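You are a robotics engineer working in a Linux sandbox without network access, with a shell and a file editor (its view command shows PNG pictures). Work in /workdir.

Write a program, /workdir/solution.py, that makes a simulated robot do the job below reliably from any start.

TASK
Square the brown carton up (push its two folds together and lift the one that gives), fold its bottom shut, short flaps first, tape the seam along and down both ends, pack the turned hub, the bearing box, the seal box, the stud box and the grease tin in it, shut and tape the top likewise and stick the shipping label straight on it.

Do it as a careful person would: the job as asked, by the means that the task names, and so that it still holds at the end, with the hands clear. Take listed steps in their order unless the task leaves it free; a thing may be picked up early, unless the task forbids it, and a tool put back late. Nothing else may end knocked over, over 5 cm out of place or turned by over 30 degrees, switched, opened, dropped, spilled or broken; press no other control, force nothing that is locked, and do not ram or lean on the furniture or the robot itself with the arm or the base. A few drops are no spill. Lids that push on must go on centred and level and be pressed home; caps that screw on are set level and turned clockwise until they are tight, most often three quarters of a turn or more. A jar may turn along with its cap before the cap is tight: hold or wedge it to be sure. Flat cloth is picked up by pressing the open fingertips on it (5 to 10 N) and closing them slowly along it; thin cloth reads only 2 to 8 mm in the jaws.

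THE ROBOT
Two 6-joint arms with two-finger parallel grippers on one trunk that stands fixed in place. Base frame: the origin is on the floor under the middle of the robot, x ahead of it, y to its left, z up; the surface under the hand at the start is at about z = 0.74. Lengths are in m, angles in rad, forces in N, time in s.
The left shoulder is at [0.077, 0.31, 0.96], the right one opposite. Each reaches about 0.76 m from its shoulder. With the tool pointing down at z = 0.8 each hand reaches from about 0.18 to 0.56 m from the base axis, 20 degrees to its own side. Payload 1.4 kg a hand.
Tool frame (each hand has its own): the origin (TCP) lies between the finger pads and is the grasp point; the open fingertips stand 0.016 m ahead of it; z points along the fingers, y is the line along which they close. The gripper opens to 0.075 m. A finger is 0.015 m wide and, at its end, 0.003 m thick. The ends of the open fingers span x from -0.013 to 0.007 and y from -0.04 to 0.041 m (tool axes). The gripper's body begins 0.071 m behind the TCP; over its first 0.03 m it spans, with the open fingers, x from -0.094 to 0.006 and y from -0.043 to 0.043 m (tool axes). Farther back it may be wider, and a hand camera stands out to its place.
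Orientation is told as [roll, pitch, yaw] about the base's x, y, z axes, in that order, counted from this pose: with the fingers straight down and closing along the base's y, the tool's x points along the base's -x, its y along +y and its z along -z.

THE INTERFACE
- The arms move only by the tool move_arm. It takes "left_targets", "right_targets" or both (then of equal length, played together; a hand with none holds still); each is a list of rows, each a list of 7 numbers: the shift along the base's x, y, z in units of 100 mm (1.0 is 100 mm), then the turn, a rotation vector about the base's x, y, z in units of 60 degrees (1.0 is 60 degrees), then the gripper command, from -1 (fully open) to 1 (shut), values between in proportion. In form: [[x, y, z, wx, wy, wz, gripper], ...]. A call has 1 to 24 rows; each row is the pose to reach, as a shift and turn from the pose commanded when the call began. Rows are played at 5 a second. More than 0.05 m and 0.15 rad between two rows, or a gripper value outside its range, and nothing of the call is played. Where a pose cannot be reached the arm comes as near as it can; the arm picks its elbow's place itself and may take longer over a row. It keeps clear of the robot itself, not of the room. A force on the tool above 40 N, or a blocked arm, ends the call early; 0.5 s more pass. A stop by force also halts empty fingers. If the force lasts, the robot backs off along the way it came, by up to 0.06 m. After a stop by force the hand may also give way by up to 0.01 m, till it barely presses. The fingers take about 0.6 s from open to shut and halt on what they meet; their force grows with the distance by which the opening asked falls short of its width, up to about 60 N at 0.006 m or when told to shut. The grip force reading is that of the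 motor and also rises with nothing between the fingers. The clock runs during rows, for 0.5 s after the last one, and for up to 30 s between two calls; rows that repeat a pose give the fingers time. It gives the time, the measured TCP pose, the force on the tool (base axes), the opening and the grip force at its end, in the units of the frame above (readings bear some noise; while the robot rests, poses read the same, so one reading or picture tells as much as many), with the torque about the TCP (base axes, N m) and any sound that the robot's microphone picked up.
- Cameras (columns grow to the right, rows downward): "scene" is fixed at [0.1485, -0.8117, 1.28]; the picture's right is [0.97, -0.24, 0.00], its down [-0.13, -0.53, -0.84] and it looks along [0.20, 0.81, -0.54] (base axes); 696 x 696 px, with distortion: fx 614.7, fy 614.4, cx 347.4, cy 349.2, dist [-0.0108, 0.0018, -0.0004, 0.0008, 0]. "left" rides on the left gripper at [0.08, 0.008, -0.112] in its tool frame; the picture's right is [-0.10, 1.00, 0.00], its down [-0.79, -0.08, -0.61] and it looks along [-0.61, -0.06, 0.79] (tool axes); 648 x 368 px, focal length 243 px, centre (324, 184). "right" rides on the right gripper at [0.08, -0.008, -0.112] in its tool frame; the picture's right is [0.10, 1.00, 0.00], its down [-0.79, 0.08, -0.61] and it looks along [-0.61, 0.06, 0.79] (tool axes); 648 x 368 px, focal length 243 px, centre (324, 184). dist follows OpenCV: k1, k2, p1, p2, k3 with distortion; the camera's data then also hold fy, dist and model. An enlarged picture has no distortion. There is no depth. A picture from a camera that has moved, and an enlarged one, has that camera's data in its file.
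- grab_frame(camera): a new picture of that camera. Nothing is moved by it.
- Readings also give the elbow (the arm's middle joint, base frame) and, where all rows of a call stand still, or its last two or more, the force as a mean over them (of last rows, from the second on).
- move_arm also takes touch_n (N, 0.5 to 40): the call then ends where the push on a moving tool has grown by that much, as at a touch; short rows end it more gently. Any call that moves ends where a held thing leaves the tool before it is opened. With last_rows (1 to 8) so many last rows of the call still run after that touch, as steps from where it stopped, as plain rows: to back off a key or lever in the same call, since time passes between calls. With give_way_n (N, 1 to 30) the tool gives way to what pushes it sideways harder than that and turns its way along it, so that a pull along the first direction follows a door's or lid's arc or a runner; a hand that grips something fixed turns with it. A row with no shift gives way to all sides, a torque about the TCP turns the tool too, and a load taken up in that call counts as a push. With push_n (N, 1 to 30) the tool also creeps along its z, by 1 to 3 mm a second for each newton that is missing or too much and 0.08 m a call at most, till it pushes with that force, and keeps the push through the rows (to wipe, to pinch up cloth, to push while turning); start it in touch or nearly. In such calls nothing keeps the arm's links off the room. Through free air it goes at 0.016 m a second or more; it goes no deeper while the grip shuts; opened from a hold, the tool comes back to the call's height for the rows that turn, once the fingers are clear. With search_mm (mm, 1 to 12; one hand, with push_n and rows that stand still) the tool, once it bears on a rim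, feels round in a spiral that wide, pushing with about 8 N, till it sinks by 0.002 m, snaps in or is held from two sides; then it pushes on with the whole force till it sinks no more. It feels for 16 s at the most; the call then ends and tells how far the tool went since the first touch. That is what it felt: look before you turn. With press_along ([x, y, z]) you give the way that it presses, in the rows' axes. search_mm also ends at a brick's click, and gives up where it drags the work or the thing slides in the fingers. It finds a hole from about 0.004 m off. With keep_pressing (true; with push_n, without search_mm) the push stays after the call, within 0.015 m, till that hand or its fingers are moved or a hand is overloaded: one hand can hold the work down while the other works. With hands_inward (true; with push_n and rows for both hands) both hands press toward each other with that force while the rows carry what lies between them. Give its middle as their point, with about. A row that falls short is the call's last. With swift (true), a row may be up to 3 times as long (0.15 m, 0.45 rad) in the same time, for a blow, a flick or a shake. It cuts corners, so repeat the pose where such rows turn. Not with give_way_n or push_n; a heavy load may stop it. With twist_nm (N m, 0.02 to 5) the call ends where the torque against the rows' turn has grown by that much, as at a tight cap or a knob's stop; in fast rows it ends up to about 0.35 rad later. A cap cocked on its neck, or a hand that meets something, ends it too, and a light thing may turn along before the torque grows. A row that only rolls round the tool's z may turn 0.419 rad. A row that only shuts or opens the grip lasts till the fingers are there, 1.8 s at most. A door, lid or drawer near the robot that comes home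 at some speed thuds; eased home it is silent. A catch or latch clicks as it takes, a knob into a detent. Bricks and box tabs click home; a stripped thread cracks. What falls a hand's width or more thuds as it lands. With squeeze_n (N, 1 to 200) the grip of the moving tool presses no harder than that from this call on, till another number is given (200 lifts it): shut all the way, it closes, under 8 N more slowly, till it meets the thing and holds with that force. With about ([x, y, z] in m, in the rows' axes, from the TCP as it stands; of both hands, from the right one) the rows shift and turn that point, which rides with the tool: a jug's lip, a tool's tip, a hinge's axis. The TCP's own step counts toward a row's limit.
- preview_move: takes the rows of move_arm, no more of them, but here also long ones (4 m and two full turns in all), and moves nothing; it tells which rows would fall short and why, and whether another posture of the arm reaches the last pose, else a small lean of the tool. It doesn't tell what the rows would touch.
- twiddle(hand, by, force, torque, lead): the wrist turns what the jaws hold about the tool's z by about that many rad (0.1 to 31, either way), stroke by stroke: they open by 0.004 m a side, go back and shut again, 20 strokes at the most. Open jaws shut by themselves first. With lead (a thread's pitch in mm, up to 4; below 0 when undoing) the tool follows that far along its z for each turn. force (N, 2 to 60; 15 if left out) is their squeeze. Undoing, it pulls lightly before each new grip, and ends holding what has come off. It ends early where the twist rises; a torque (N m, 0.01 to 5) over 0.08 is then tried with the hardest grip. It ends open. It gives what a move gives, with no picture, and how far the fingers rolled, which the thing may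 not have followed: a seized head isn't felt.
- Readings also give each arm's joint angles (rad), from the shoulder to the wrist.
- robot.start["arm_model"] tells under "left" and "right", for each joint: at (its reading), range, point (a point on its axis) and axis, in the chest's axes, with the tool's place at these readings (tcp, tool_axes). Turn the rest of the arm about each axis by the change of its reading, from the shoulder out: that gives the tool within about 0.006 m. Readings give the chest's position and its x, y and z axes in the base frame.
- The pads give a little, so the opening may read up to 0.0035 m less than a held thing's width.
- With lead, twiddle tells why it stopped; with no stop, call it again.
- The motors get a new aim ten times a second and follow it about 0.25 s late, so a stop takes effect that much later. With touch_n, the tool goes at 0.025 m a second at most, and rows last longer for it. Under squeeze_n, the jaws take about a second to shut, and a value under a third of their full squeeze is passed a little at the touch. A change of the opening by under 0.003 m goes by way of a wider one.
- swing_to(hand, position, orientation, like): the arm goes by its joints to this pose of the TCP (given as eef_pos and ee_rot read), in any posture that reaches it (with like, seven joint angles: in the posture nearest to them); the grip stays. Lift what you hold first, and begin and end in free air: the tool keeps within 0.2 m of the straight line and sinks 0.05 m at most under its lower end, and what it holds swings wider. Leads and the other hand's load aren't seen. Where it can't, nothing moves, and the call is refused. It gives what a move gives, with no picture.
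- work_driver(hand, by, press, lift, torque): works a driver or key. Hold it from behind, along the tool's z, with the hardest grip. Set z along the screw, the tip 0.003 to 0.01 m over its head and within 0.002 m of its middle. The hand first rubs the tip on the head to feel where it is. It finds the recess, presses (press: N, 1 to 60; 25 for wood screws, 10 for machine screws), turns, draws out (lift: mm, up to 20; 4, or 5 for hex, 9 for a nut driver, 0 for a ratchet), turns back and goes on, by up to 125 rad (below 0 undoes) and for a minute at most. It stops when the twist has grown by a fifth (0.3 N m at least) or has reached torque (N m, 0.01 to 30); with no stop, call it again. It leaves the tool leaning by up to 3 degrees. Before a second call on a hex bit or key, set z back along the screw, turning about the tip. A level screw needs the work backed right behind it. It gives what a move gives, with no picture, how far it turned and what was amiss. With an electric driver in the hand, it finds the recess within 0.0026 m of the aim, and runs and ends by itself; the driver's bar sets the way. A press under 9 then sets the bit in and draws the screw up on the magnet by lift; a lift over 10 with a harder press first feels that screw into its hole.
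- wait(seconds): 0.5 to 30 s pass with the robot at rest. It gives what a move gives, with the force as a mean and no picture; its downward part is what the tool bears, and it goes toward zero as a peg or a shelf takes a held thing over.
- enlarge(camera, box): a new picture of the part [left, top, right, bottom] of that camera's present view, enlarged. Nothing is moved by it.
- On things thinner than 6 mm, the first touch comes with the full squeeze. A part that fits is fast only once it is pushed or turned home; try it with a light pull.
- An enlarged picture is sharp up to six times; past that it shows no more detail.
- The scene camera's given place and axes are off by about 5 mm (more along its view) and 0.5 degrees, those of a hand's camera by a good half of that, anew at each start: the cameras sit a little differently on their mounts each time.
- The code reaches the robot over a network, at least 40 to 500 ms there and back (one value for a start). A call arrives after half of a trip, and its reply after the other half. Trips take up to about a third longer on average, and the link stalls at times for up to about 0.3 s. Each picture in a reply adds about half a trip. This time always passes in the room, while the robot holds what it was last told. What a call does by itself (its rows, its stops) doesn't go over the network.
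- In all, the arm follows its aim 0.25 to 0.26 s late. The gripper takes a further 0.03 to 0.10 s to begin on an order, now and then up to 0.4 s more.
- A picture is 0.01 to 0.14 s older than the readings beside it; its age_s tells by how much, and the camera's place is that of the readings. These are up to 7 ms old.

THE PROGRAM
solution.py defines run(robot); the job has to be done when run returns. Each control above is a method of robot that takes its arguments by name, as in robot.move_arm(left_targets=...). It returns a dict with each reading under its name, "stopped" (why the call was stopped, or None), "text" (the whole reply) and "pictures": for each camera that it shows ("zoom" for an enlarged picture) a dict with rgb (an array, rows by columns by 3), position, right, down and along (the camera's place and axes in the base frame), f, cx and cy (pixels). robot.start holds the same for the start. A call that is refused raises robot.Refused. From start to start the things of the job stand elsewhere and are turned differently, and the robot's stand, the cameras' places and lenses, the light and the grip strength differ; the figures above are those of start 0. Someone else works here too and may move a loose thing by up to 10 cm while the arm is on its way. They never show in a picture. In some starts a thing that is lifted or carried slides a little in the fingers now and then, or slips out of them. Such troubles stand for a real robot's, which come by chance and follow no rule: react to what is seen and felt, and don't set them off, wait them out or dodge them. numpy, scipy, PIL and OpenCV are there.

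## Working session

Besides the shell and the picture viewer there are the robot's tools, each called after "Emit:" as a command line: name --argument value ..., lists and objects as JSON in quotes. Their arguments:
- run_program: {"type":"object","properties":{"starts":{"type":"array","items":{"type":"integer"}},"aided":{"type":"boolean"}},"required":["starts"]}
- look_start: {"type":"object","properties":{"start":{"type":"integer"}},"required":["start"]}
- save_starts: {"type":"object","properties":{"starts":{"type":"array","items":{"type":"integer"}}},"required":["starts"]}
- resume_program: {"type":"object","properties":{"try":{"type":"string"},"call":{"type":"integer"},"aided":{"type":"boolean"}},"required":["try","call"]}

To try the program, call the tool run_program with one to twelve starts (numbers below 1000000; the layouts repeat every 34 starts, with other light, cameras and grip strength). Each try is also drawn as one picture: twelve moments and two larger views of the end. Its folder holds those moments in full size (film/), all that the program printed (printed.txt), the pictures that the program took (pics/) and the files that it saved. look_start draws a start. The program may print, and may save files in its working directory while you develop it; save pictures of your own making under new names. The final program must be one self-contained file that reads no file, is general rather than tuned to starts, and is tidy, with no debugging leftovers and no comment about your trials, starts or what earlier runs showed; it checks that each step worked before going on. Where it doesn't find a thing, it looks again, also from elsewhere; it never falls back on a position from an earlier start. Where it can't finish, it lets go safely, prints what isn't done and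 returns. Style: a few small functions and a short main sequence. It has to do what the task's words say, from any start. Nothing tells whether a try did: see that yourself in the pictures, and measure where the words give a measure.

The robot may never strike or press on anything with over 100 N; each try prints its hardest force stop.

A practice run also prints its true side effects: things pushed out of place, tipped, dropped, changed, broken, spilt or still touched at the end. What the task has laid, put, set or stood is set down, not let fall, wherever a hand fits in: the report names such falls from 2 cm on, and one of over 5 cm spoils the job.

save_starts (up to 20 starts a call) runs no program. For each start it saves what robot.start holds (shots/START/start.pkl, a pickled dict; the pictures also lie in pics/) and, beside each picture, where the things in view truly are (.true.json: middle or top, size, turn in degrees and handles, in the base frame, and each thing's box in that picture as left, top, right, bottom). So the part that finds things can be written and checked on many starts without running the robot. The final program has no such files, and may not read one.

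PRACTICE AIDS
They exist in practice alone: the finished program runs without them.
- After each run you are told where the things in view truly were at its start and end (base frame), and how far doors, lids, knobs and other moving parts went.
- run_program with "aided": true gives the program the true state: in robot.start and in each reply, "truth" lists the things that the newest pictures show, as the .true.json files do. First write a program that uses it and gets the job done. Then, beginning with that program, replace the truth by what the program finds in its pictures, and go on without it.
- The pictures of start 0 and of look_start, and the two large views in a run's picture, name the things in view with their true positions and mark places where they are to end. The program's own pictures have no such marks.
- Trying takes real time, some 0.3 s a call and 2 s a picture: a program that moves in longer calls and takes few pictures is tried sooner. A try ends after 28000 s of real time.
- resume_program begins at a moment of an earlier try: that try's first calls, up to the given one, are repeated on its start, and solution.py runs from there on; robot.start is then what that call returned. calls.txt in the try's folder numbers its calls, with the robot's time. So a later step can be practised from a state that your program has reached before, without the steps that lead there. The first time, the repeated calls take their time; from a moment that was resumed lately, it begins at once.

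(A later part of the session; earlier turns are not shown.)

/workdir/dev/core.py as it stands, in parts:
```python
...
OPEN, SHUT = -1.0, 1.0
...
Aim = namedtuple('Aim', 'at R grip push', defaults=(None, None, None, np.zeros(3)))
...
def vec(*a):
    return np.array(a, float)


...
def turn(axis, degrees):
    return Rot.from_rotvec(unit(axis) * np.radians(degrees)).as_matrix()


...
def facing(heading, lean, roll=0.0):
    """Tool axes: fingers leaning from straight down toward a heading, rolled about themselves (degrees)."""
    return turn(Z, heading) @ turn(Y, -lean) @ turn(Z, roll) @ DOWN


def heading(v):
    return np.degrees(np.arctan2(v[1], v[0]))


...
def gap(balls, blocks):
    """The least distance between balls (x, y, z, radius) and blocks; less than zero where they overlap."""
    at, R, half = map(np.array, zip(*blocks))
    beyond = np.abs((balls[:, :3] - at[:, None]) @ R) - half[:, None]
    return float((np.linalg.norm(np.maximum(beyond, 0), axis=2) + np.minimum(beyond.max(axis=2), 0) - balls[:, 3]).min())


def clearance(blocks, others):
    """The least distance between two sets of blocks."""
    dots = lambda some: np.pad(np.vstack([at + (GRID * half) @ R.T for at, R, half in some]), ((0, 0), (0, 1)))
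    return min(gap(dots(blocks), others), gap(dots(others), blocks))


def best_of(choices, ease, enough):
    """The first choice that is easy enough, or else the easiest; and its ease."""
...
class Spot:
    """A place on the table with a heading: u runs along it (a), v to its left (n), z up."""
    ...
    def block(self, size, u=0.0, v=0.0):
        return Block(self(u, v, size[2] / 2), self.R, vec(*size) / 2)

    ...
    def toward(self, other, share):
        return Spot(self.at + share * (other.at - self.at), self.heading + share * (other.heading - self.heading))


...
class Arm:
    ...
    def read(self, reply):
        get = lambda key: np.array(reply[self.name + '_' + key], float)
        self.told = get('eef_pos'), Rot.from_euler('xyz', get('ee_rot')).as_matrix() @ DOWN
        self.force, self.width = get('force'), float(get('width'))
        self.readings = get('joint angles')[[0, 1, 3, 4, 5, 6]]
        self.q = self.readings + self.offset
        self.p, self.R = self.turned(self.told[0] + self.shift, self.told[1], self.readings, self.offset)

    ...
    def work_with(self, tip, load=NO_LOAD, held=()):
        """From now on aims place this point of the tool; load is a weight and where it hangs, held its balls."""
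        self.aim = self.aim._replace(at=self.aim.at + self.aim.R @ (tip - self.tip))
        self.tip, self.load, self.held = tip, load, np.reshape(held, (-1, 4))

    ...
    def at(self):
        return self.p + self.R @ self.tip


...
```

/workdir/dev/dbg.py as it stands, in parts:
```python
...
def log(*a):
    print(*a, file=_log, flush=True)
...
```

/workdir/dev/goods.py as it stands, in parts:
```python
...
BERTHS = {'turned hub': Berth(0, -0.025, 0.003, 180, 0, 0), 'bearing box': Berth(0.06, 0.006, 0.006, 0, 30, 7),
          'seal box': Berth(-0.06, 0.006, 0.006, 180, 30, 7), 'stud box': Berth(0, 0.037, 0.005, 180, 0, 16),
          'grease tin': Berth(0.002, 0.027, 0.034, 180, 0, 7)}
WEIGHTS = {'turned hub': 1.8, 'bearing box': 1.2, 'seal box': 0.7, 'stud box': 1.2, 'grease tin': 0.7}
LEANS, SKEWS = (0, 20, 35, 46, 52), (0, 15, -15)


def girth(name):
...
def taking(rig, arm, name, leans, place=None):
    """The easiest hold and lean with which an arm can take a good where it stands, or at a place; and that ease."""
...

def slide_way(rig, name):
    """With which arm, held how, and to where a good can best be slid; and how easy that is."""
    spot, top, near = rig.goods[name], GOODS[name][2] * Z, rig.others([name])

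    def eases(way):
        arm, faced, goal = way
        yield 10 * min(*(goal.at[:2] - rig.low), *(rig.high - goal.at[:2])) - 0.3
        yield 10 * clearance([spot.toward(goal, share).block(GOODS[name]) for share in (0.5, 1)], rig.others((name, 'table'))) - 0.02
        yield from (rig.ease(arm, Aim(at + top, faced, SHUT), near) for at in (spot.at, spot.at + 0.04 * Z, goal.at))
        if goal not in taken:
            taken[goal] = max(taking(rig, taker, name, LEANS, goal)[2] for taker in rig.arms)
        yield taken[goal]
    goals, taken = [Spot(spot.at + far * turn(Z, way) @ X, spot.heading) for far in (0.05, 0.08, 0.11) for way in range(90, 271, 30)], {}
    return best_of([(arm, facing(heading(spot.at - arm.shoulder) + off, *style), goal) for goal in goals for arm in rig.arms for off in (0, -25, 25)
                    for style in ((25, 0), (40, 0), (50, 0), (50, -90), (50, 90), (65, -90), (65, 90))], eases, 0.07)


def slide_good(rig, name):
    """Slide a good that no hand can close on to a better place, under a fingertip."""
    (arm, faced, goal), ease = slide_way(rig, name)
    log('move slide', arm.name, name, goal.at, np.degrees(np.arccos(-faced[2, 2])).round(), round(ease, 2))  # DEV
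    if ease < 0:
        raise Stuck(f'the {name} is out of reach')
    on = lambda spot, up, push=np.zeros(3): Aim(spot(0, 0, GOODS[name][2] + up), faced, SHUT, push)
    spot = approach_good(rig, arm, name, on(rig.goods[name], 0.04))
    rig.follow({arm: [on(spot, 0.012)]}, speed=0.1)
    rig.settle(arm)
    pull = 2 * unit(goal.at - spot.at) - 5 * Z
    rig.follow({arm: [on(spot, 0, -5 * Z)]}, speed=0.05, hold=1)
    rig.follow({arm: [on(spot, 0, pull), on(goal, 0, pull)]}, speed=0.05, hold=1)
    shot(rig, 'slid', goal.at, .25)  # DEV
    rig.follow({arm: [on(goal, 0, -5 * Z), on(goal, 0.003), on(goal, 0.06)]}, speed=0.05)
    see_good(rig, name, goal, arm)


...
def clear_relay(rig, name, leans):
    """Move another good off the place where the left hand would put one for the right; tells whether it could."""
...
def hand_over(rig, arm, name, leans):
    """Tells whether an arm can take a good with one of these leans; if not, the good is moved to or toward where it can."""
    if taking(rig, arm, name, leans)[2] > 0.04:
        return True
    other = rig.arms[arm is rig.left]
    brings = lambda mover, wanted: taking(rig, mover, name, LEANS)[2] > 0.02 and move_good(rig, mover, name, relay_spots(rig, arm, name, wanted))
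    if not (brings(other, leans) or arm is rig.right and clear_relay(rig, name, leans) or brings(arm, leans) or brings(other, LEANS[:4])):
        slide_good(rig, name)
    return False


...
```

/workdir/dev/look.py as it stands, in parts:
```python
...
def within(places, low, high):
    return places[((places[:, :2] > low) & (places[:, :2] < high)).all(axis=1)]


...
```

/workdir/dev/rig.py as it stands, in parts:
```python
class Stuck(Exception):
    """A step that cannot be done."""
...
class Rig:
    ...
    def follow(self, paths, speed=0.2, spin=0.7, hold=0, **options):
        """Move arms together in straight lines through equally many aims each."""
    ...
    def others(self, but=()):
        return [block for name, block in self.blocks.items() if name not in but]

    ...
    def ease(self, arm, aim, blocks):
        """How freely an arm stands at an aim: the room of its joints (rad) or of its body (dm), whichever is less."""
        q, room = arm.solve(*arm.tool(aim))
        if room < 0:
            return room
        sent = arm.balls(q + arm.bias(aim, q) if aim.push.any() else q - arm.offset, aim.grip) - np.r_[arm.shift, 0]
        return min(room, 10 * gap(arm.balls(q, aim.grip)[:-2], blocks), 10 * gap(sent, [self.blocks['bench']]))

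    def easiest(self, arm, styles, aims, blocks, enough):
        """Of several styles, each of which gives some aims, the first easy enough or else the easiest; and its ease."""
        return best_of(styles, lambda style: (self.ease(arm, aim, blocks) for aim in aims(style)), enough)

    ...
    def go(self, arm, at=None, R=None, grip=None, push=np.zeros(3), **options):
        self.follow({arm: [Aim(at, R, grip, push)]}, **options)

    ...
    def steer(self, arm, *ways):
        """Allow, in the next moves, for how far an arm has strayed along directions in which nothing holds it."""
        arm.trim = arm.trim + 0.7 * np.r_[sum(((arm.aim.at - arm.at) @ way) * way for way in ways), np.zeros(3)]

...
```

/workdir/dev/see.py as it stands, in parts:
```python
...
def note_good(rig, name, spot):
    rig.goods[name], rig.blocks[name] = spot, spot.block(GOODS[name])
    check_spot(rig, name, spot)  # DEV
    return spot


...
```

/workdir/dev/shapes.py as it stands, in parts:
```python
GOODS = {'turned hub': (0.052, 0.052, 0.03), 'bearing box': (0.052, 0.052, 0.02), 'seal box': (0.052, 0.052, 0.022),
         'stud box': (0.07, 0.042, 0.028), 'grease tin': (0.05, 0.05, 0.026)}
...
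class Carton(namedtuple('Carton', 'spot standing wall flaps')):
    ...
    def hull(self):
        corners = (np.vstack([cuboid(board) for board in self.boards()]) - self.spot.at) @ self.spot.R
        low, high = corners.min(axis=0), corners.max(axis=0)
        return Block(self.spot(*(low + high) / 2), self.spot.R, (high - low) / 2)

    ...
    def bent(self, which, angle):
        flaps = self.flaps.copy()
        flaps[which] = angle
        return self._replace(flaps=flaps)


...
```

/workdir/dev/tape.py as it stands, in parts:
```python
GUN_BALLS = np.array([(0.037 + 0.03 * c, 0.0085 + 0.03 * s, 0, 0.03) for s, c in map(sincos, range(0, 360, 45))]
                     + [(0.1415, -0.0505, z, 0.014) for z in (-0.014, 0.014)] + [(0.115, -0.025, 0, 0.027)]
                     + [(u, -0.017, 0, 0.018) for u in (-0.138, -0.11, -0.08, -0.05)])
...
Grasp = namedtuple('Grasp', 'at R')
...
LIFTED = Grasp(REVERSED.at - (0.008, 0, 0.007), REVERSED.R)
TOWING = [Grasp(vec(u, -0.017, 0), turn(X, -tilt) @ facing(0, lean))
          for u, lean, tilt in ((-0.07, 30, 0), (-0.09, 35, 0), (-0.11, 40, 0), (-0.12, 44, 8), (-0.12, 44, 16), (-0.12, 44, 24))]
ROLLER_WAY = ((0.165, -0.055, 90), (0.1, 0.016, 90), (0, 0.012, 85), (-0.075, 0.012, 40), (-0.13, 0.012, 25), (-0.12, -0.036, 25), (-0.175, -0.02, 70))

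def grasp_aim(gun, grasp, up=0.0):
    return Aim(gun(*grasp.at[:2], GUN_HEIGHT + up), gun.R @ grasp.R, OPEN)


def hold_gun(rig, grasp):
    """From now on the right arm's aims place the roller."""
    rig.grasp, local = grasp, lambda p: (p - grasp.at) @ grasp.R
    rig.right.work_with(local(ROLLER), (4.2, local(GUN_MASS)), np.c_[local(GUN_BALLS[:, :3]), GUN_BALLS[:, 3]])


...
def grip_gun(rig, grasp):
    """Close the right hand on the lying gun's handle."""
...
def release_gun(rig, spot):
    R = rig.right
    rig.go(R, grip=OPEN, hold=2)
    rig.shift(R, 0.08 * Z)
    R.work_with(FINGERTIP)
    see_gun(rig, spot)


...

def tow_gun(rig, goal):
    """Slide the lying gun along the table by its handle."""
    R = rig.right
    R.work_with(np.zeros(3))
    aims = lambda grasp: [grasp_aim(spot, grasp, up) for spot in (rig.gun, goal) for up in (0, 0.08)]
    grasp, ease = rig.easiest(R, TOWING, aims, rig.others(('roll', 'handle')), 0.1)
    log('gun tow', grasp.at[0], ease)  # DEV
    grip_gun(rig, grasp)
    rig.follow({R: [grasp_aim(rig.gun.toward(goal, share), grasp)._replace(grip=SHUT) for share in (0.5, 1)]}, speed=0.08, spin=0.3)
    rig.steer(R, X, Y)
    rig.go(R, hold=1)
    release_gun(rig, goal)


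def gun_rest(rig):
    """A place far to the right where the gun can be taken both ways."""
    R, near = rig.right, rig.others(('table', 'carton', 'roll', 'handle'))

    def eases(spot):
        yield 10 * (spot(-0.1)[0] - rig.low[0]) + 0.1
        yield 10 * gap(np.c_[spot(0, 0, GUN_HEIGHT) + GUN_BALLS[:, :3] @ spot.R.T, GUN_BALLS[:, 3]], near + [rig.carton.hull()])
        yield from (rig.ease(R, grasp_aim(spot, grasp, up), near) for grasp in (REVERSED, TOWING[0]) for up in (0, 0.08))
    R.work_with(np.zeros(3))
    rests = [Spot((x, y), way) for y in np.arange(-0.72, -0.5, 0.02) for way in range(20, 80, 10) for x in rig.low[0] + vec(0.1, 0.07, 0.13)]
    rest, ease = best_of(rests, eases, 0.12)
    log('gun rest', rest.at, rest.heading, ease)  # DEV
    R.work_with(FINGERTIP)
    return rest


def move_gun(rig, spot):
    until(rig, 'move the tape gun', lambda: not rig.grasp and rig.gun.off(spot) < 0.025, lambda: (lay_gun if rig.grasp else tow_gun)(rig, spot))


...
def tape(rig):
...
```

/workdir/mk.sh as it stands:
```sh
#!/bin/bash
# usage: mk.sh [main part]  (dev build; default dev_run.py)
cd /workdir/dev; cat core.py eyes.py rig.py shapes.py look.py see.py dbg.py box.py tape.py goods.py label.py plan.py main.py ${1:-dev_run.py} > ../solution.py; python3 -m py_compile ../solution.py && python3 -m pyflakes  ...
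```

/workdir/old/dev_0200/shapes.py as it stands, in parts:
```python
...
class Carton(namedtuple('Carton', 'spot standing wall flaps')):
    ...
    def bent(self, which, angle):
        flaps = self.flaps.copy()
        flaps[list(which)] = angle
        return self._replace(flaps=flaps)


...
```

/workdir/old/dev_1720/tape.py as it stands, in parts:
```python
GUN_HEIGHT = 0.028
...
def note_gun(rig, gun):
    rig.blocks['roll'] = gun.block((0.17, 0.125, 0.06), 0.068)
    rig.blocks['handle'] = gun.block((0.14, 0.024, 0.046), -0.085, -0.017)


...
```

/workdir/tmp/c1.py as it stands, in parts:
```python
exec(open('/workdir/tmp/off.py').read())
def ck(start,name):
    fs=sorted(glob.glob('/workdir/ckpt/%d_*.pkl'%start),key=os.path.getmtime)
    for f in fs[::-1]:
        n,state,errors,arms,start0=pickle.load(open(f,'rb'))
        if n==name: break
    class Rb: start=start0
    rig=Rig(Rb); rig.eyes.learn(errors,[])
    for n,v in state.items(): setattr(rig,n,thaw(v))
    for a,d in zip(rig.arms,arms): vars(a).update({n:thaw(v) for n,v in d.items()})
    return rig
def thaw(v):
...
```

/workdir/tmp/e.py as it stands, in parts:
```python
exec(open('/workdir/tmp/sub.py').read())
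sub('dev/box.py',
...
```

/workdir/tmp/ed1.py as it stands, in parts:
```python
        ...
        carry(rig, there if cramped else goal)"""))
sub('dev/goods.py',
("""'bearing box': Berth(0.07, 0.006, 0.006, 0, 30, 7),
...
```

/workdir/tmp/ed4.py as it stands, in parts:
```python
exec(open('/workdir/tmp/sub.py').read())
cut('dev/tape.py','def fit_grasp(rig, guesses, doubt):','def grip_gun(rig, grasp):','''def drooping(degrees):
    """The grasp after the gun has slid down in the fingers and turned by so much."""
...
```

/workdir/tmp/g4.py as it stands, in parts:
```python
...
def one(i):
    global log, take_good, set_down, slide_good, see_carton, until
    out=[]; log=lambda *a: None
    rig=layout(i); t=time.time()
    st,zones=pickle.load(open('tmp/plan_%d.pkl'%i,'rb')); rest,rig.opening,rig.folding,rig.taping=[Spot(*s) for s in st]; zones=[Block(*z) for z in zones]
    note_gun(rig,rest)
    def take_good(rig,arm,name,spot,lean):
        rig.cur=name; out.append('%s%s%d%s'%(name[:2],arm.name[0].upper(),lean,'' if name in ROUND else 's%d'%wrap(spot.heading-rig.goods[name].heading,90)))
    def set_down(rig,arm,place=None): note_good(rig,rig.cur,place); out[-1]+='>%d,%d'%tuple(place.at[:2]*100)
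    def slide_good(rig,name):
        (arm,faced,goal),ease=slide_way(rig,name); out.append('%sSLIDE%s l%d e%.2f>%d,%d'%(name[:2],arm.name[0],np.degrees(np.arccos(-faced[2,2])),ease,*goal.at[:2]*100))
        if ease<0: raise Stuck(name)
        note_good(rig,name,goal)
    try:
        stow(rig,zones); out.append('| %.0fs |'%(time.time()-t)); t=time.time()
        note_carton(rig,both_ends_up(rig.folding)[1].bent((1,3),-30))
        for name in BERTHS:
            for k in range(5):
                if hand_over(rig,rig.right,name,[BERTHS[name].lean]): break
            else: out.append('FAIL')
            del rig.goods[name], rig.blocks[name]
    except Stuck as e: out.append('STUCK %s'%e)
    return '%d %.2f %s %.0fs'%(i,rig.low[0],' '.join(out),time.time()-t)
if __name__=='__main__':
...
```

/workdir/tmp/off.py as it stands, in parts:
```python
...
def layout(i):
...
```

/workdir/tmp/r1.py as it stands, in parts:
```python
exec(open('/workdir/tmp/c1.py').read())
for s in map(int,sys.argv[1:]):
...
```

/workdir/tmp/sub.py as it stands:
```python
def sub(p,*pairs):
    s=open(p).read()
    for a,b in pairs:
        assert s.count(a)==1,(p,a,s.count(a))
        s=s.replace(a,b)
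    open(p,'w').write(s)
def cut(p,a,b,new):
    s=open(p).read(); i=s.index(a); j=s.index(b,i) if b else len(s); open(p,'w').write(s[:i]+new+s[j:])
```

View /workdir/tmp/m.png

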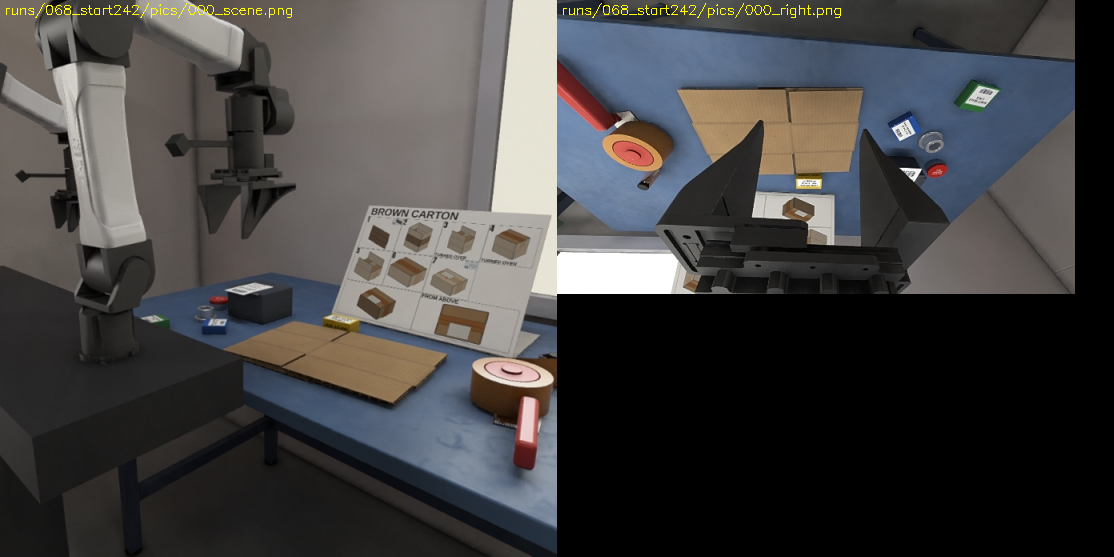

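```bash
cd /workdir; python3 - <<'E'
exec(open('/workdir/tmp/sub.py').read())
sub('dev/shapes.py',("flaps[which] = angle","flaps[list(which)] = angle"))
cut('dev/goods.py','def slide_way(','def slide_good(','''def slide_way(rig, name):
    """With which arm, held how, and to where a good can best be slid, straight or round a corner; and how easy that is."""
    spot, top, near = rig.goods[name], GOODS[name][2] * Z, rig.others([name])

    def eases(way):
        arm, faced, stops = way
        for start, goal in zip((spot, *stops), stops):
            yield 10 * min(*(goal.at[:2] - rig.low), *(rig.high - goal.at[:2])) - 0.3
            yield 10 * clearance([start.toward(goal, share).block(GOODS[name]) for share in (0.5, 1)], rig.others((name, 'table'))) + 0.02
            yield from (rig.ease(arm, Aim(at + top, faced, SHUT), near) for at in (start.at, start.at + 0.04 * Z, goal.at))
        if goal not in taken:
            taken[goal] = max(taking(rig, taker, name, LEANS, goal)[2] for taker in rig.arms)
        yield taken[goal]
    shifted = lambda start, far, way: Spot(start.at + far * turn(Z, way) @ X, spot.heading)
    paths, taken = [(shifted(spot, far, way),) for far in (0.05, 0.08, 0.11) for way in range(90, 271, 30)], {}
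    paths += [(corner, shifted(corner, far, 180)) for aside in (0.06, 0.09, 0.12) for corner in (shifted(spot, aside, 85), shifted(spot, aside, -85))
              for far in (0.08, 0.12)]
    (arm, faced, stops), ease = best_of([(arm, facing(heading(spot.at - arm.shoulder) + off, *style), stops) for stops in paths for arm in rig.arms
                                         for off in (0, -25, 25) for style in SLIDING], eases, 0.07)
    return arm, faced, stops[0], ease


''')
sub('dev/goods.py',("(arm, faced, goal), ease = slide_way(rig, name)","arm, faced, goal, ease = slide_way(rig, name)"),
("LEANS, SKEWS = (0, 20, 35, 46, 52), (0, 15, -15)\n","LEANS, SKEWS = (0, 20, 35, 46, 52), (0, 15, -15)\nSLIDING = ((25, 0), (40, 0), (50, 0), (50, -90), (50, 90), (65, -90), (65, 90))\n"),
("    if ease < 0:\n        raise Stuck(f'the {name} is out","    if ease < -0.03:\n        raise Stuck(f'the {name} is out"),
("""    if not (brings(other, leans) or arm is rig.right and clear_relay(rig, name, leans) or brings(arm, leans) or brings(other, LEANS[:4])):
        slide_good(rig, name)
""","""    clears = lambda wanted: arm is rig.right and clear_relay(rig, name, wanted)
    if not (brings(other, leans) or clears(leans) or brings(arm, leans) or brings(other, LEANS[:4]) or clears(LEANS[:4])):
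        slide_good(rig, name)
"""))
s=open('tmp/g4.py').read()
s=s.replace("(arm,faced,goal),ease=slide_way","arm,faced,goal,ease=slide_way").replace("if ease<0:","if ease<-.03:")
s=s.replace("    rig=layout(i); t=time.time()\n","""    i,seed=i%34,i//34; rig=layout(i); t=time.time(); rn=np.random.RandomState(1000*seed+i)
    if seed:
        rig.low=rig.low+rn.normal(0,.004,2)
        for k in list(rig.goods): note_good(rig,k,Spot(rig.goods[k].at+rn.normal(0,.004,3),rig.goods[k].heading+rn.normal(0,2)))
        k=rn.choice(list(rig.goods))
        for _ in range(50):
            s=Spot(rig.goods[k].at+rn.uniform(.05,.1)*turn(Z,rn.uniform(0,360))@X,rig.goods[k].heading)
            if clearance([s.block(GOODS[k])],rig.others((k,'table')))>.01 and len(within(s.at[None],rig.low+.04,rig.high-.04)): note_good(rig,k,s); break
""").replace("'%d %.2f %s %.0fs'%(i,","'%d %.2f %s %.0fs'%(i+34*seed,").replace("bent((1,3),-30)","bent((1,3),-45)").replace("range(5):","range(7):")
s=s.replace("        for name in BERTHS:","        for name in [n for n in BERTHS if n in rig.goods]:")
open('tmp/g4.py','w').write(s)
E
cat tmp/p2.py; time OMP_NUM_THREADS=1 python3 tmp/p2.py 2>&1 | tail -40
```

```text
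exec(open('tmp/off.py').read())
import multiprocessing as mp
def one(i):
    global log
    out=[]; log=lambda *a: out.append(' '.join(map(str,a)))
    rig=layout(i); t=time.time()
    rig.rest=gun_rest(rig); note_gun(rig,rig.rest); out.clear()
    zones=plan_stations(rig)
    pickle.dump(([(s.at,s.heading) for s in (rig.rest,rig.opening,rig.folding,rig.taping)],[tuple(z) for z in zones]),open('tmp/plan_%d.pkl'%i,'wb'))
    for k in GOODS: rig.blocks.pop(k,None)
    note_carton(rig,both_ends_up(rig.taping)[1].bent(range(4),90)); s,e=labelling_station(rig)
    return '%d %.2f %s lab %.2f,%.2f,%.0f e%.2f %.0fs'%(i,rig.low[0],' '.join(out)[5:],*s.at[:2],s.heading,e,time.time()-t) if s.off(rig.taping)>.001 or e<.06 else '%d %.2f %s %.0fs'%(i,rig.low[0],' '.join(out)[5:],time.time()-t)
if __name__=='__main__':
    ids=list(map(int,sys.argv[1:])) or range(34)
    with mp.Pool(2) as p:
        for r in p.imap(one,ids): print(r.replace('0.','.'),flush=True)
0 .22 .41,-.17,-90 e.02 | .41,-.17,-85 e.06 | .38,-.20,-50 e.06 | 5s
1 .22 .43,-.19,-110 e.07 | .41,-.17,-85 e.06 | .38,-.20,-50 e.06 | 2s
2 .37 .52,-.23,-110 e.03 | .50,-.17,-75 e-.03 | .47,-.20,-42 e-.01 | lab .49,-.14,-42 e.04 33s
3 .32 .47,-.17,-90 e.07 | .45,-.17,-75 e.05 | .46,-.16,-42 e.06 | 20s
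4 .27 .45,-.31,-120 e.02 | .39,-.23,-85 e.06 | .40,-.22,-50 e.06 | 9s
5 .32 .47,-.17,-110 e.07 | .45,-.17,-75 e.05 | .46,-.18,-42 e.06 | 23s
6 .32 .47,-.27,-110 e.04 | .45,-.17,-75 e.05 | .46,-.18,-42 e.06 | 18s
7 .27 .43,-.17,-90 e.07 | .41,-.17,-85 e.06 | .40,-.22,-50 e.06 | 1s
8 .32 .47,-.23,-110 e.07 | .45,-.17,-75 e.05 | .46,-.18,-42 e.06 | 20s
9 .22 .43,-.23,-100 e.03 | .41,-.17,-75 e.06 | .38,-.20,-50 e.06 | 7s
10 .32 .47,-.21,-90 e.07 | .45,-.17,-75 e.05 | .46,-.18,-42 e.06 | 21s
11 .22 .43,-.17,-90 e.07 | .41,-.17,-85 e.06 | .38,-.20,-50 e.06 | 1s
12 .27 .41,-.17,-80 e.07 | .41,-.17,-85 e.06 | .40,-.22,-50 e.06 | 2s
13 .22 .43,-.17,-90 e.07 | .41,-.17,-85 e.06 | .38,-.20,-50 e.06 | 1s
14 .22 .43,-.17,-90 e.07 | .41,-.17,-85 e.06 | .38,-.20,-50 e.06 | 1s
15 .32 .47,-.17,-100 e.07 | .45,-.17,-75 e.05 | .46,-.18,-42 e.06 | 23s
16 .22 .43,-.17,-90 e.07 | .41,-.17,-85 e.06 | .38,-.20,-50 e.06 | 1s
17 .36 .51,-.19,-100 e.07 | .49,-.17,-75 e.05 | .48,-.16,-42 e-.00 | lab .50,-.10,-42 e.06 20s
18 .32 .51,-.29,-120 e-.03 | .45,-.17,-75 e.05 | .46,-.18,-42 e.06 | 17s
19 .22 .43,-.21,-90 e.07 | .39,-.19,-85 e.06 | .38,-.20,-50 e.06 | 4s
20 .32 .47,-.25,-110 e.04 | .45,-.19,-75 e.05 | .46,-.18,-42 e.06 | 17s
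21 .22 .41,-.27,-120 e.07 | .37,-.25,-75 e.06 | .38,-.20,-50 e.06 | 23s
22 .32 .47,-.31,-110 e-.09 | .45,-.21,-75 e.04 | .46,-.18,-42 e.06 | 11s
23 .27 .43,-.19,-100 e.07 | .41,-.17,-85 e.06 | .40,-.22,-50 e.06 | 1s
24 .32 .51,-.31,-120 e-.03 | .45,-.23,-75 e.02 | .46,-.18,-42 e.06 | 15s
25 .27 .43,-.17,-90 e.07 | .41,-.17,-85 e.06 | .40,-.22,-50 e.06 | 1s
26 .27 .43,-.17,-90 e.07 | .41,-.17,-85 e.06 | .40,-.22,-50 e.06 | 1s
27 .27 .43,-.17,-80 e.07 | .41,-.17,-85 e.06 | .40,-.22,-50 e.06 | 1s
28 .32 .47,-.19,-90 e.07 | .45,-.17,-75 e.05 | .46,-.18,-42 e.06 | 19s
29 .27 .43,-.17,-90 e.07 | .41,-.17,-85 e.06 | .40,-.22,-50 e.06 | 1s
30 .27 .43,-.17,-90 e.07 | .41,-.17,-85 e.06 | .40,-.22,-50 e.06 | 1s
31 .32 .47,-.17,-90 e.07 | .45,-.17,-75 e.05 | .46,-.18,-42 e.06 | 25s
32 .27 .43,-.23,-110 e.07 | .41,-.17,-85 e.06 | .40,-.22,-50 e.06 | 4s
33 .27 .43,-.17,-90 e.07 | .41,-.17,-85 e.06 | .40,-.22,-50 e.06 | 1s
real	3m3.244s
user	5m49.170s
sys	0m0.346s
```

```bash
cd /workdir; python3 - <<'E'
exec(open('/workdir/tmp/sub.py').read())
cut('dev/tape.py','def tow_gun(','def gun_rest(','''def tow_way(rig, goal):
    """The grasp that slides the gun to a goal, or else to a stop from which another grasp does; that spot, and the ease."""
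    near = rig.others(('roll', 'handle'))

    def hold(start, end):
        aims = lambda grasp: (grasp_aim(start.toward(end, share), grasp, up) for up in (0, 0.08) for share in (0, 1, 0.5))
        return rig.easiest(rig.right, TOWING, aims, near, 0.1)

    def eases(stop):
        yield 10 * gap(gun_balls(stop), rig.others(('table', 'roll', 'handle'))) - 0.1
        yield from (hold(*leg)[1] for leg in ((rig.gun, stop), (stop, goal)))
    stop = goal
    if hold(rig.gun, goal)[1] < 0:
        stops = [Spot((rig.low[0] + x, y), rig.gun.toward(goal, share).heading)
                 for y in np.arange(-0.7, -0.45, 0.04) for x in (0.1, 0.14, 0.07) for share in (0.5, 0.7, 0.3, 0.85)]
        stop = best_of([goal] + stops, eases, 0.05)[0]
    return stop, *hold(rig.gun, stop)


def tow_gun(rig, goal):
    """Slide the lying gun along the table by its handle."""
    R = rig.right
    R.work_with(np.zeros(3))
    goal, grasp, ease = tow_way(rig, goal)
    log('gun tow', grasp.at[0], ease, goal.at, goal.heading)  # DEV
    if ease < -0.2:
        raise Stuck('the tape gun is out of reach')
    grip_gun(rig, grasp)
    rig.follow({R: [grasp_aim(rig.gun.toward(goal, share), grasp)._replace(grip=SHUT) for share in (0.25, 0.5, 0.75, 1)]}, speed=0.08, spin=0.3)
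    rig.steer(R, X, Y)
    rig.go(R, hold=1)
    release_gun(rig, goal)


''')
sub('dev/tape.py',("""        yield 10 * gap(np.c_[spot(0, 0, GUN_HEIGHT) + GUN_BALLS[:, :3] @ spot.R.T, GUN_BALLS[:, 3]], near + [rig.carton.hull()])
""","""        yield 10 * gap(gun_balls(spot), near + [rig.carton.hull()])
"""),("def hold_gun(",'''def gun_balls(gun):
    return np.c_[gun(0, 0, GUN_HEIGHT) + GUN_BALLS[:, :3] @ gun.R.T, GUN_BALLS[:, 3]]


def hold_gun('''),
("""TOWING = [Grasp(vec(u, -0.017, 0), turn(X, -tilt) @ facing(0, lean))
          for u, lean, tilt in ((-0.07, 30, 0), (-0.09, 35, 0), (-0.11, 40, 0), (-0.12, 44, 8), (-0.12, 44, 16), (-0.12, 44, 24))]
""","""TOWING = [Grasp(vec(u, -0.017, 0), turn(X, -tilt) @ facing(way, lean)) for u, way, lean, tilt in (
    (-0.07, 0, 30, 0), (-0.09, 0, 35, 0), (-0.11, 0, 40, 0), (-0.12, 0, 44, 8), (-0.12, 0, 44, 16), (-0.12, 0, 44, 24),
    (-0.09, 0, 10, 0), (-0.09, 0, 10, 20), (-0.09, 0, 30, -20), (-0.08, 180, 0, 0), (-0.08, 180, 25, 0), (-0.08, 180, 20, 20), (-0.08, 180, 20, -20))]
"""),
("lambda: (lay_gun if rig.grasp else tow_gun)(rig, spot))","lambda: (lay_gun if rig.grasp else tow_gun)(rig, spot), 8)"))
E
cat > tmp/g5.py <<'E'
exec(open('tmp/c1.py').read())
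rig=ck(238,'tape'); goal=rig.gun_rest; print(goal.at,goal.heading,rig.low)
rig.right.work_with(np.zeros(3))
for at in ((.353,-.726),(.36,-.5),(.48,-.6),(.5,-.42)):
  out=[]
  for h in range(-165,181,30):
    note_gun(rig,Spot(at,h)); t=time.time(); es=[]
    for k in range(3):
        stop,g,e=tow_way(rig,goal); es.append('%d:%.2f'%([x is g for x in TOWING].index(True),e)); note_gun(rig,stop)
        if stop is goal or e<-.2: break
    out.append('%d[%s %.0fs]'%(h,' '.join(es),time.time()-t))
  print(at,*out)
E
OMP_NUM_THREADS=1 python3 tmp/g5.py & (OMP_NUM_THREADS=1 python3 tmp/g4.py $(seq 0 101) > tmp/g4.out; grep -c . tmp/g4.out;  grep -E "STUCK|FAIL|SLIDE" tmp/g4.out | cut -c1-260); wait
```

```text
[ 0.322 -0.72   0.74 ] 20.0 [ 0.222 -0.86 ]
(0.353, -0.726) -165[10:0.05 0:0.10 0s] -135[0:0.10 0s] -105[0:0.10 0s] -75[0:0.10 0s] -45[0:0.10 0s] -15[0:0.10 0s] 15[0:0.10 0s] 45[7:0.10 0s] 75[11:0.10 0s] 105[11:-0.23 1s] 135[10:-0.20 1s] 165[10:0.10 10:0.10 0s]
(0.36, -0.5) -165[9:0.10 0:0.10 0s] -135[7:0.10 0s] -105[11:-0.13 0:0.10 2s] -75[0:0.10 0s] -45[0:0.10 0s] -15[7:-0.05 2s] 15[0:0.10 0s] 45[0:0.10 0s] 75[9:0.10 0s] 105[9:0.10 0s] 135[9:0.10 0s] 165[10:0.10 0s]
(0.48, -0.6) -165[12:-0.01 0:0.10 1s] -135[10:-0.03 0:0.10 0:0.10 1s] -105[0:0.10 0s] -75[0:0.10 0s] -45[0:0.10 0s] -15[0:0.10 0s] 15[0:0.10 0s] 45[4:0.10 0s] 75[11:0.10 0s] 105[11:0.10 0s] 135[10:-0.20 1s] 165[10:-0.14 1s]
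(0.5, -0.42) -165[12:-0.20 1s] -135[10:-0.13 0:0.10 1s] -105[2:-0.02 0:0.10 1s] -75[11:-0.48 3s] -45[6:0.00 0s] -15[0:0.10 0s] 15[0:0.10 0s] 45[0:0.10 0s] 75[0:0.10 0s] 105[11:0.08 0s] 135[11:-0.18 1s] 165[11:-0.28 1s]
102
2 0.37 beL20s0>43,28 stSLIDEl l24 e0.07>54,7 stL46s15>41,10 | 1s | stL0s0>51,34 tuL35>41,4 tuR46>43,-39 beL0s0>43,8 seL0s0>43,8 stL0s0>41,6 stR20s0>43,-41 grR35>43,-39 8s
4 0.27 beL0s0>35,20 stSLIDEr l25 e0.05>61,-15 stR46s-15>37,-3 stL0s0>41,12 | 4s | stL0s0>35,2 grL35>35,2 1s
24 0.32 beL20s0>37,20 stSLIDEl l25 e0.07>50,5 | 0s | tuL35>37,-1 stL0s0>39,2 grL0>39,2 1s
28 0.32 stSLIDEl l24 e0.07>48,5 stL20s0>37,16 beR46s15>43,0 beL0s0>37,34 | 1s | tuR46>51,-37 beL20s0>47,8 seL20s0>47,8 stR46s0>37,-39 2s
38 0.28 beR20s0>35,-3 beL0s0>35,20 stSLIDEr l24 e0.00>63,-38 stSLIDEr l40 e0.00>64,-50 stSLIDEr l40 e0.07>65,-56 stSLIDEr l39 e0.07>60,-56 stR46s15>37,-3 stL0s0>41,12 | 9s | stL0s0>35,2 grL35>35,2 0s
58 0.33 beL20s0>37,28 stSLIDEl l25 e0.07>49,5 | 0s | tuL35>37,-1 beL35s0>37,-1 stL0s0>39,2 grL0>39,2 1s
62 0.32 stSLIDEl l24 e0.07>49,5 stL52s0>39,28 beR46s15>45,0 beL0s0>47,20 | 1s | grL0>49,30 tuL20>35,6 beL0s0>35,4 stL0s0>35,4 grL0>35,4 1s
70 0.36 beL20s0>41,20 stSLIDEl l24 e0.07>50,6 stL0s0>41,10 | 0s | stL0s0>41,30 tuL35>41,4 tuR46>43,-39 beL0s0>43,8 seL0s0>43,8 stL0s0>41,6 stR20s0>43,-41 grL0>43,6 4s
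72 0.28 beL0s0>35,20 tuL20>41,12 stSLIDEr l39 e0.02>67,-15 stSLIDEr l39 e0.00>56,-15 stR46s-15>41,2 | 6s | seL0s0>45,22 tuL0>34,2 seL0s0>34,2 stL20s0>35,2 grL20>35,2 1s
92 0.32 beL0s0>37,20 stSLIDEl l24 e0.07>50,5 | 0s | tuL35>39,0 stL0s0>39,2 grL0>39,2 0s
96 0.31 stSLIDEl l40 e0.07>49,5 stL46s0>37,20 beR46s15>41,0 beL0s0>47,22 | 1s | grL0>47,32 tuL0>35,4 beL0s0>35,4 seL0s0>35,4 stL0s0>35,4 grL0>35,4 1s
```

```bash
cd /workdir; for d in runs/06[2-8]_start*; do python3 - $d <<'E'
import sys,re
t=open(sys.argv[1]+'/trace.txt').read()
h=re.findall(r'note held label (.*)\n# shipping \S+ err (\S+)',t); l=re.findall(r"note laid label q(\S+) (\[.*?\]) (\S+) .*'yaw': (\S+), .*} (\S+)",t); p=re.findall(r'note pinch (\(.*\))',t)
if l: print(sys.argv[1][5:],p[-1],h[-1][0],h[-1][1],'| laid',l[-1][1],l[-1][2],'true %.0f'%((float(l[-1][3])+90-float(l[-1][4])+90)%180-90))
E
done; ./mk.sh
```

```text
062_start102 (0, 75, -90) q0.63 [-1.  2.  0.] -2.9 7,-1,-0 | laid [-1. -2.  0.] 1.0 true 0
063_start144 (-30, 68, 90) q0.60 [-5. -3.  0.] -2.3 4,-4,5 | laid [ 1. -1.  0.] -4.3 true -4
064_start181 (0, 75, -90) q0.70 [-9.  1.  0.] 0.1 3,-8,1 | laid [ 1. -4.  0.] 0.2 true 0
065_start229 (0, 75, -90) q0.73 [-2. -2.  0.] 0.2 3,-9,0 | laid [-3. -3.  0.] 0.1 true 0
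067_start234 (0, 75, -90) q0.71 [-3.  1.  0.] -0.9 6,-3,0 | laid [-2. -5.  0.] -0.2 true -1
067_start237 (0, 75, -90) q0.74 [-4.  3.  0.] -2.5 6,-8,0 | laid [-1. -5.  0.] 0.1 true -1
068_start254 (0, 68, -90) q0.61 [-3. -3.  0.] -0.7 7,-5,-0 | laid [-3. -1.  0.] 0.4 true 0
068_start255 (0, 75, -90) q0.71 [-5. -2.  0.] -1.4 5,0,-0 | laid [ 2. -2.  0.] 0.2 true 1
068_start265 (0, 68, -90) q0.80 [-7.  3.  0.] -2.6 6,-2,-0 | laid [-4. -5.  0.] 1.2 true 0
068_start267 (0, 75, -90) q0.72 [-4.  1.  0.] -0.9 8,-3,-0 | laid [-4. -4.  0.] 0.6 true 0
068_start270 (-30, 68, 90) q0.63 [-3. -8.  0.] 0.3 1,-4,6 | laid [-1. -1.  0.] -5.7 true -6
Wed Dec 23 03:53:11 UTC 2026
```

Emit:
resume_program --try "068_start269" --call 410 --aided true

```text
start 269: the program ran to its end; ended at 1093 s after 186 calls; force stops 0; side effects: none; picture: runs/069_start269/film.png
truly, at the start (base frame, m): brown carton middle [0.421, -0.127, 0.742], turned -75.0 degrees; turned hub middle [0.629, -0.131, 0.755], turned 160.0 degrees; brown carton inside top [0.383, -0.137, 0.818], turned -75.0 degrees; bearing box middle [0.367, 0.075, 0.75], turned 17.0 degrees; seal box middle [0.372, 0.24, 0.751], turned -57.0 degrees; stud box middle [0.472, 0.111, 0.754], turned -169.0 degrees; grease tin middle [0.461, 0.258, 0.753], turned -8.0 degrees; shipping label middle [0.609, 0.15, 0.815], turned -95.0 degrees; brown carton front bottom flap middle [0.34, -0.149, 0.742], turned to 0.0 degrees (shut 90.0, open 0.0); brown carton left bottom flap middle [0.336, -0.118, 0.748], turned to 0.0 degrees (shut 90.0, open 0.0); brown carton back bottom flap middle [0.378, -0.294, 0.751], turned to 0.0 degrees (shut 90.0, open 0.0); brown carton left wall middle [0.413, -0.098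, 0.748], turned to 2.0 degrees (shut 90.0, open 0.0); brown carton back wall middle [0.459, -0.272, 0.751], turned to 178.0 degrees (shut 90.0, open 0.0); brown carton right bottom flap middle [0.389, -0.322, 0.744], turned to -0.0 degrees (shut 90.0, open 0.0); brown carton right wall middle [0.467, -0.302, 0.744], turned to 2.0 degrees (shut 90.0, open 0.0); brown carton left top flap middle [0.491, -0.078, 0.748], turned to 0.0 degrees (shut 90.0, open 0.0)
truly, at the end (base frame, m): brown carton middle [0.528, -0.148, 0.787], turned -75.0 degrees; turned hub middle [0.596, -0.039, 0.755], turned -161.0 degrees; bearing box middle [0.367, 0.075, 0.75], turned 17.0 degrees; seal box middle [0.372, 0.24, 0.751], turned -57.0 degrees; stud box middle [0.472, 0.111, 0.754], turned -169.0 degrees; grease tin middle [0.461, 0.258, 0.753], turned -8.0 degrees; shipping label middle [0.609, 0.15, 0.815], turned -95.0 degrees; brown carton right top flap middle [0.49, -0.301, 0.854], turned to -49.1 degrees (shut 90.0, open 0.0); brown carton back top flap middle [0.381, -0.193, 0.871], turned to 0.3 degrees (shut 90.0, open 0.0); brown carton right wall middle [0.481, -0.274, 0.787], turned to 87.5 degrees (shut 90.0, open 0.0); brown carton back wall middle [0.381, -0.193, 0.787], turned to 92.5 degrees (shut 90.0, open 0.0); brown carton front top flap middle [0.527, -0.148, 0.871], turned to 0.7 degrees (shut 90.0, open 0.0); brown carton right bottom flap middle [0.47, -0.237, 0.746], turned to 89.8 degrees (shut 90.0, open 0.0); brown carton back bottom flap middle [0.418, -0.183, 0.742], turned to 90.0 degrees (shut 90.0, open 0.0); brown carton left top flap middle [0.419, -0.041, 0.856], turned to -44.9 degrees (shut 90.0, open 0.0); brown carton front bottom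 flap middle [0.491, -0.157, 0.742], turned to 90.1 degrees (shut 90.0, open 0.0)
truly, parts that move: brown carton front bottom flap turns from 90 (shut) to 0 (open) degrees: 0 at the start, -0.2 to 90.3 on the way, 90.1 at the end; brown carton left bottom flap turns from 90 (shut) to 0 (open) degrees: 0 at the start, 0 to 152 on the way, 89.8 at the end; brown carton back bottom flap turns from 90 (shut) to 0 (open) degrees: 0 at the start, 0 to 90.3 on the way, 90 at the end; brown carton left wall turns from 90 (shut) to 0 (open) degrees: 2 at the start, 2 to 94.9 on the way, 87.5 at the end; brown carton back wall turns from 90 (shut) to 0 (open) degrees: 178 at the start, 45 to 178 on the way, 92.5 at the end; brown carton right bottom flap turns from 90 (shut) to 0 (open) degrees: -0 at the start, -0 to 148 on the way, 89.8 at the end; brown carton right wall turns from 90 (shut) to 0 (open) degrees: 2 at the start, 2 to 135 on the way, 87.5 at the end; brown carton left top flap turns from 90 (shut) to 0 (open) degrees: 0 at the start, -80.4 to 3.6 on the way, -44.9 at the end
FAIL pack Stuck('could not pack the turned hub')
```

```bash
cd /workdir; cat > f.sh <<'E'
#!/bin/bash
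# f.sh run_dir [sed range]
grep -E '^(#|=====|note|move|grip [a-z]+ [a-z]+ 0|plan|table|down|shot [0-9]+(_| max)|fold|carry|gun (in|rest|tow))|reach|blocked|left the|force' runs/$1/trace.txt | grep -v -E '^note [0-9]+ [0-9]+ r' | sed -E 's/ (lbf|rbf|fbf|bbf)=(89|9[0-3])//g' | cut -c1-${W:-150} | sed -n "${2:-p}"
E
chmod +x f.sh; ./f.sh 069_start269 | head -60
```

```text
fold [((0, 45, -20), 0.06), ((0, 45, 0), 0.06)]
## 462 0.455,-0.170,-74 w93 [-2 -2 -3 -1] err 0,-3,1 lw=88
shot 469 max ltf=-80 lw=88 rtf=-87
## 473 0.454,-0.166,-75 w92 [ -2 -50  -3 -45] err -2,-3,-0 ltf=-45 lw=88 rtf=-49
move left turned hub 52 -0.75
move left turned hub 46 0.1
# turned h 0.384,0.345,-7 err -1,7,-0
grip turned hub 0.0389
down [ 2.044 -1.296  2.069]
# turned h 0.607,-0.040,-7 err 7,1,-0
move left turned hub 52 -0.75
move left turned hub 46 0.1
# turned h 0.606,-0.038,-7 err 6,3,-0
grip turned hub 0.0378
down [ 1.406  0.985 -0.976]
# turned h 0.607,-0.038,-7 err 7,2,-0
move left turned hub 52 -0.75
move left turned hub 46 0.1
# turned h 0.605,-0.040,-7 err 5,0,-0
grip turned hub 0.0375
down [ 1.227 -1.199  1.399]
# turned h 0.603,-0.039,-7 err 7,1,-0
move left turned hub 52 -0.75
move left turned hub 46 0.1
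# turned h 0.602,-0.038,-7 err 6,2,-0
grip turned hub 0.0374
down [ 1.579 -0.181  0.219]
# turned h 0.605,-0.038,-7 err 7,1,-0
move left turned hub 52 -0.75
move left turned hub 46 0.1
# turned h 0.605,-0.038,-8 err 7,1,0
grip turned hub 0.0389
down [ 0.594 -2.046  0.414]
# turned h 0.605,-0.040,-7 err 7,2,-0
move left turned hub 52 -0.75
move left turned hub 46 0.1
# turned h 0.605,-0.039,-7 err 7,3,-0
grip turned hub 0.0373
down [-0.748 -1.667 -1.578]
# turned h 0.602,-0.038,-7 err 6,1,-0
move left turned hub 52 -0.75
move left turned hub 46 0.1
# turned h 0.602,-0.037,-7 err 6,2,-0
grip turned hub 0.0387
down [ 2.809 -1.303  3.764]
# turned h 0.609,-0.041,-7 err 7,1,-0
move left turned hub 52 -0.75
move left turned hub 46 0.1
# turned h 0.607,-0.042,-7 err 5,0,-0
grip turned hub 0.0374
down [ 0.659  0.559 -2.914]
# turned h 0.602,-0.038,-7 err 6,1,-0
note FAIL pack Stuck('could not pack the turned hub') [('until', 1298)]
```

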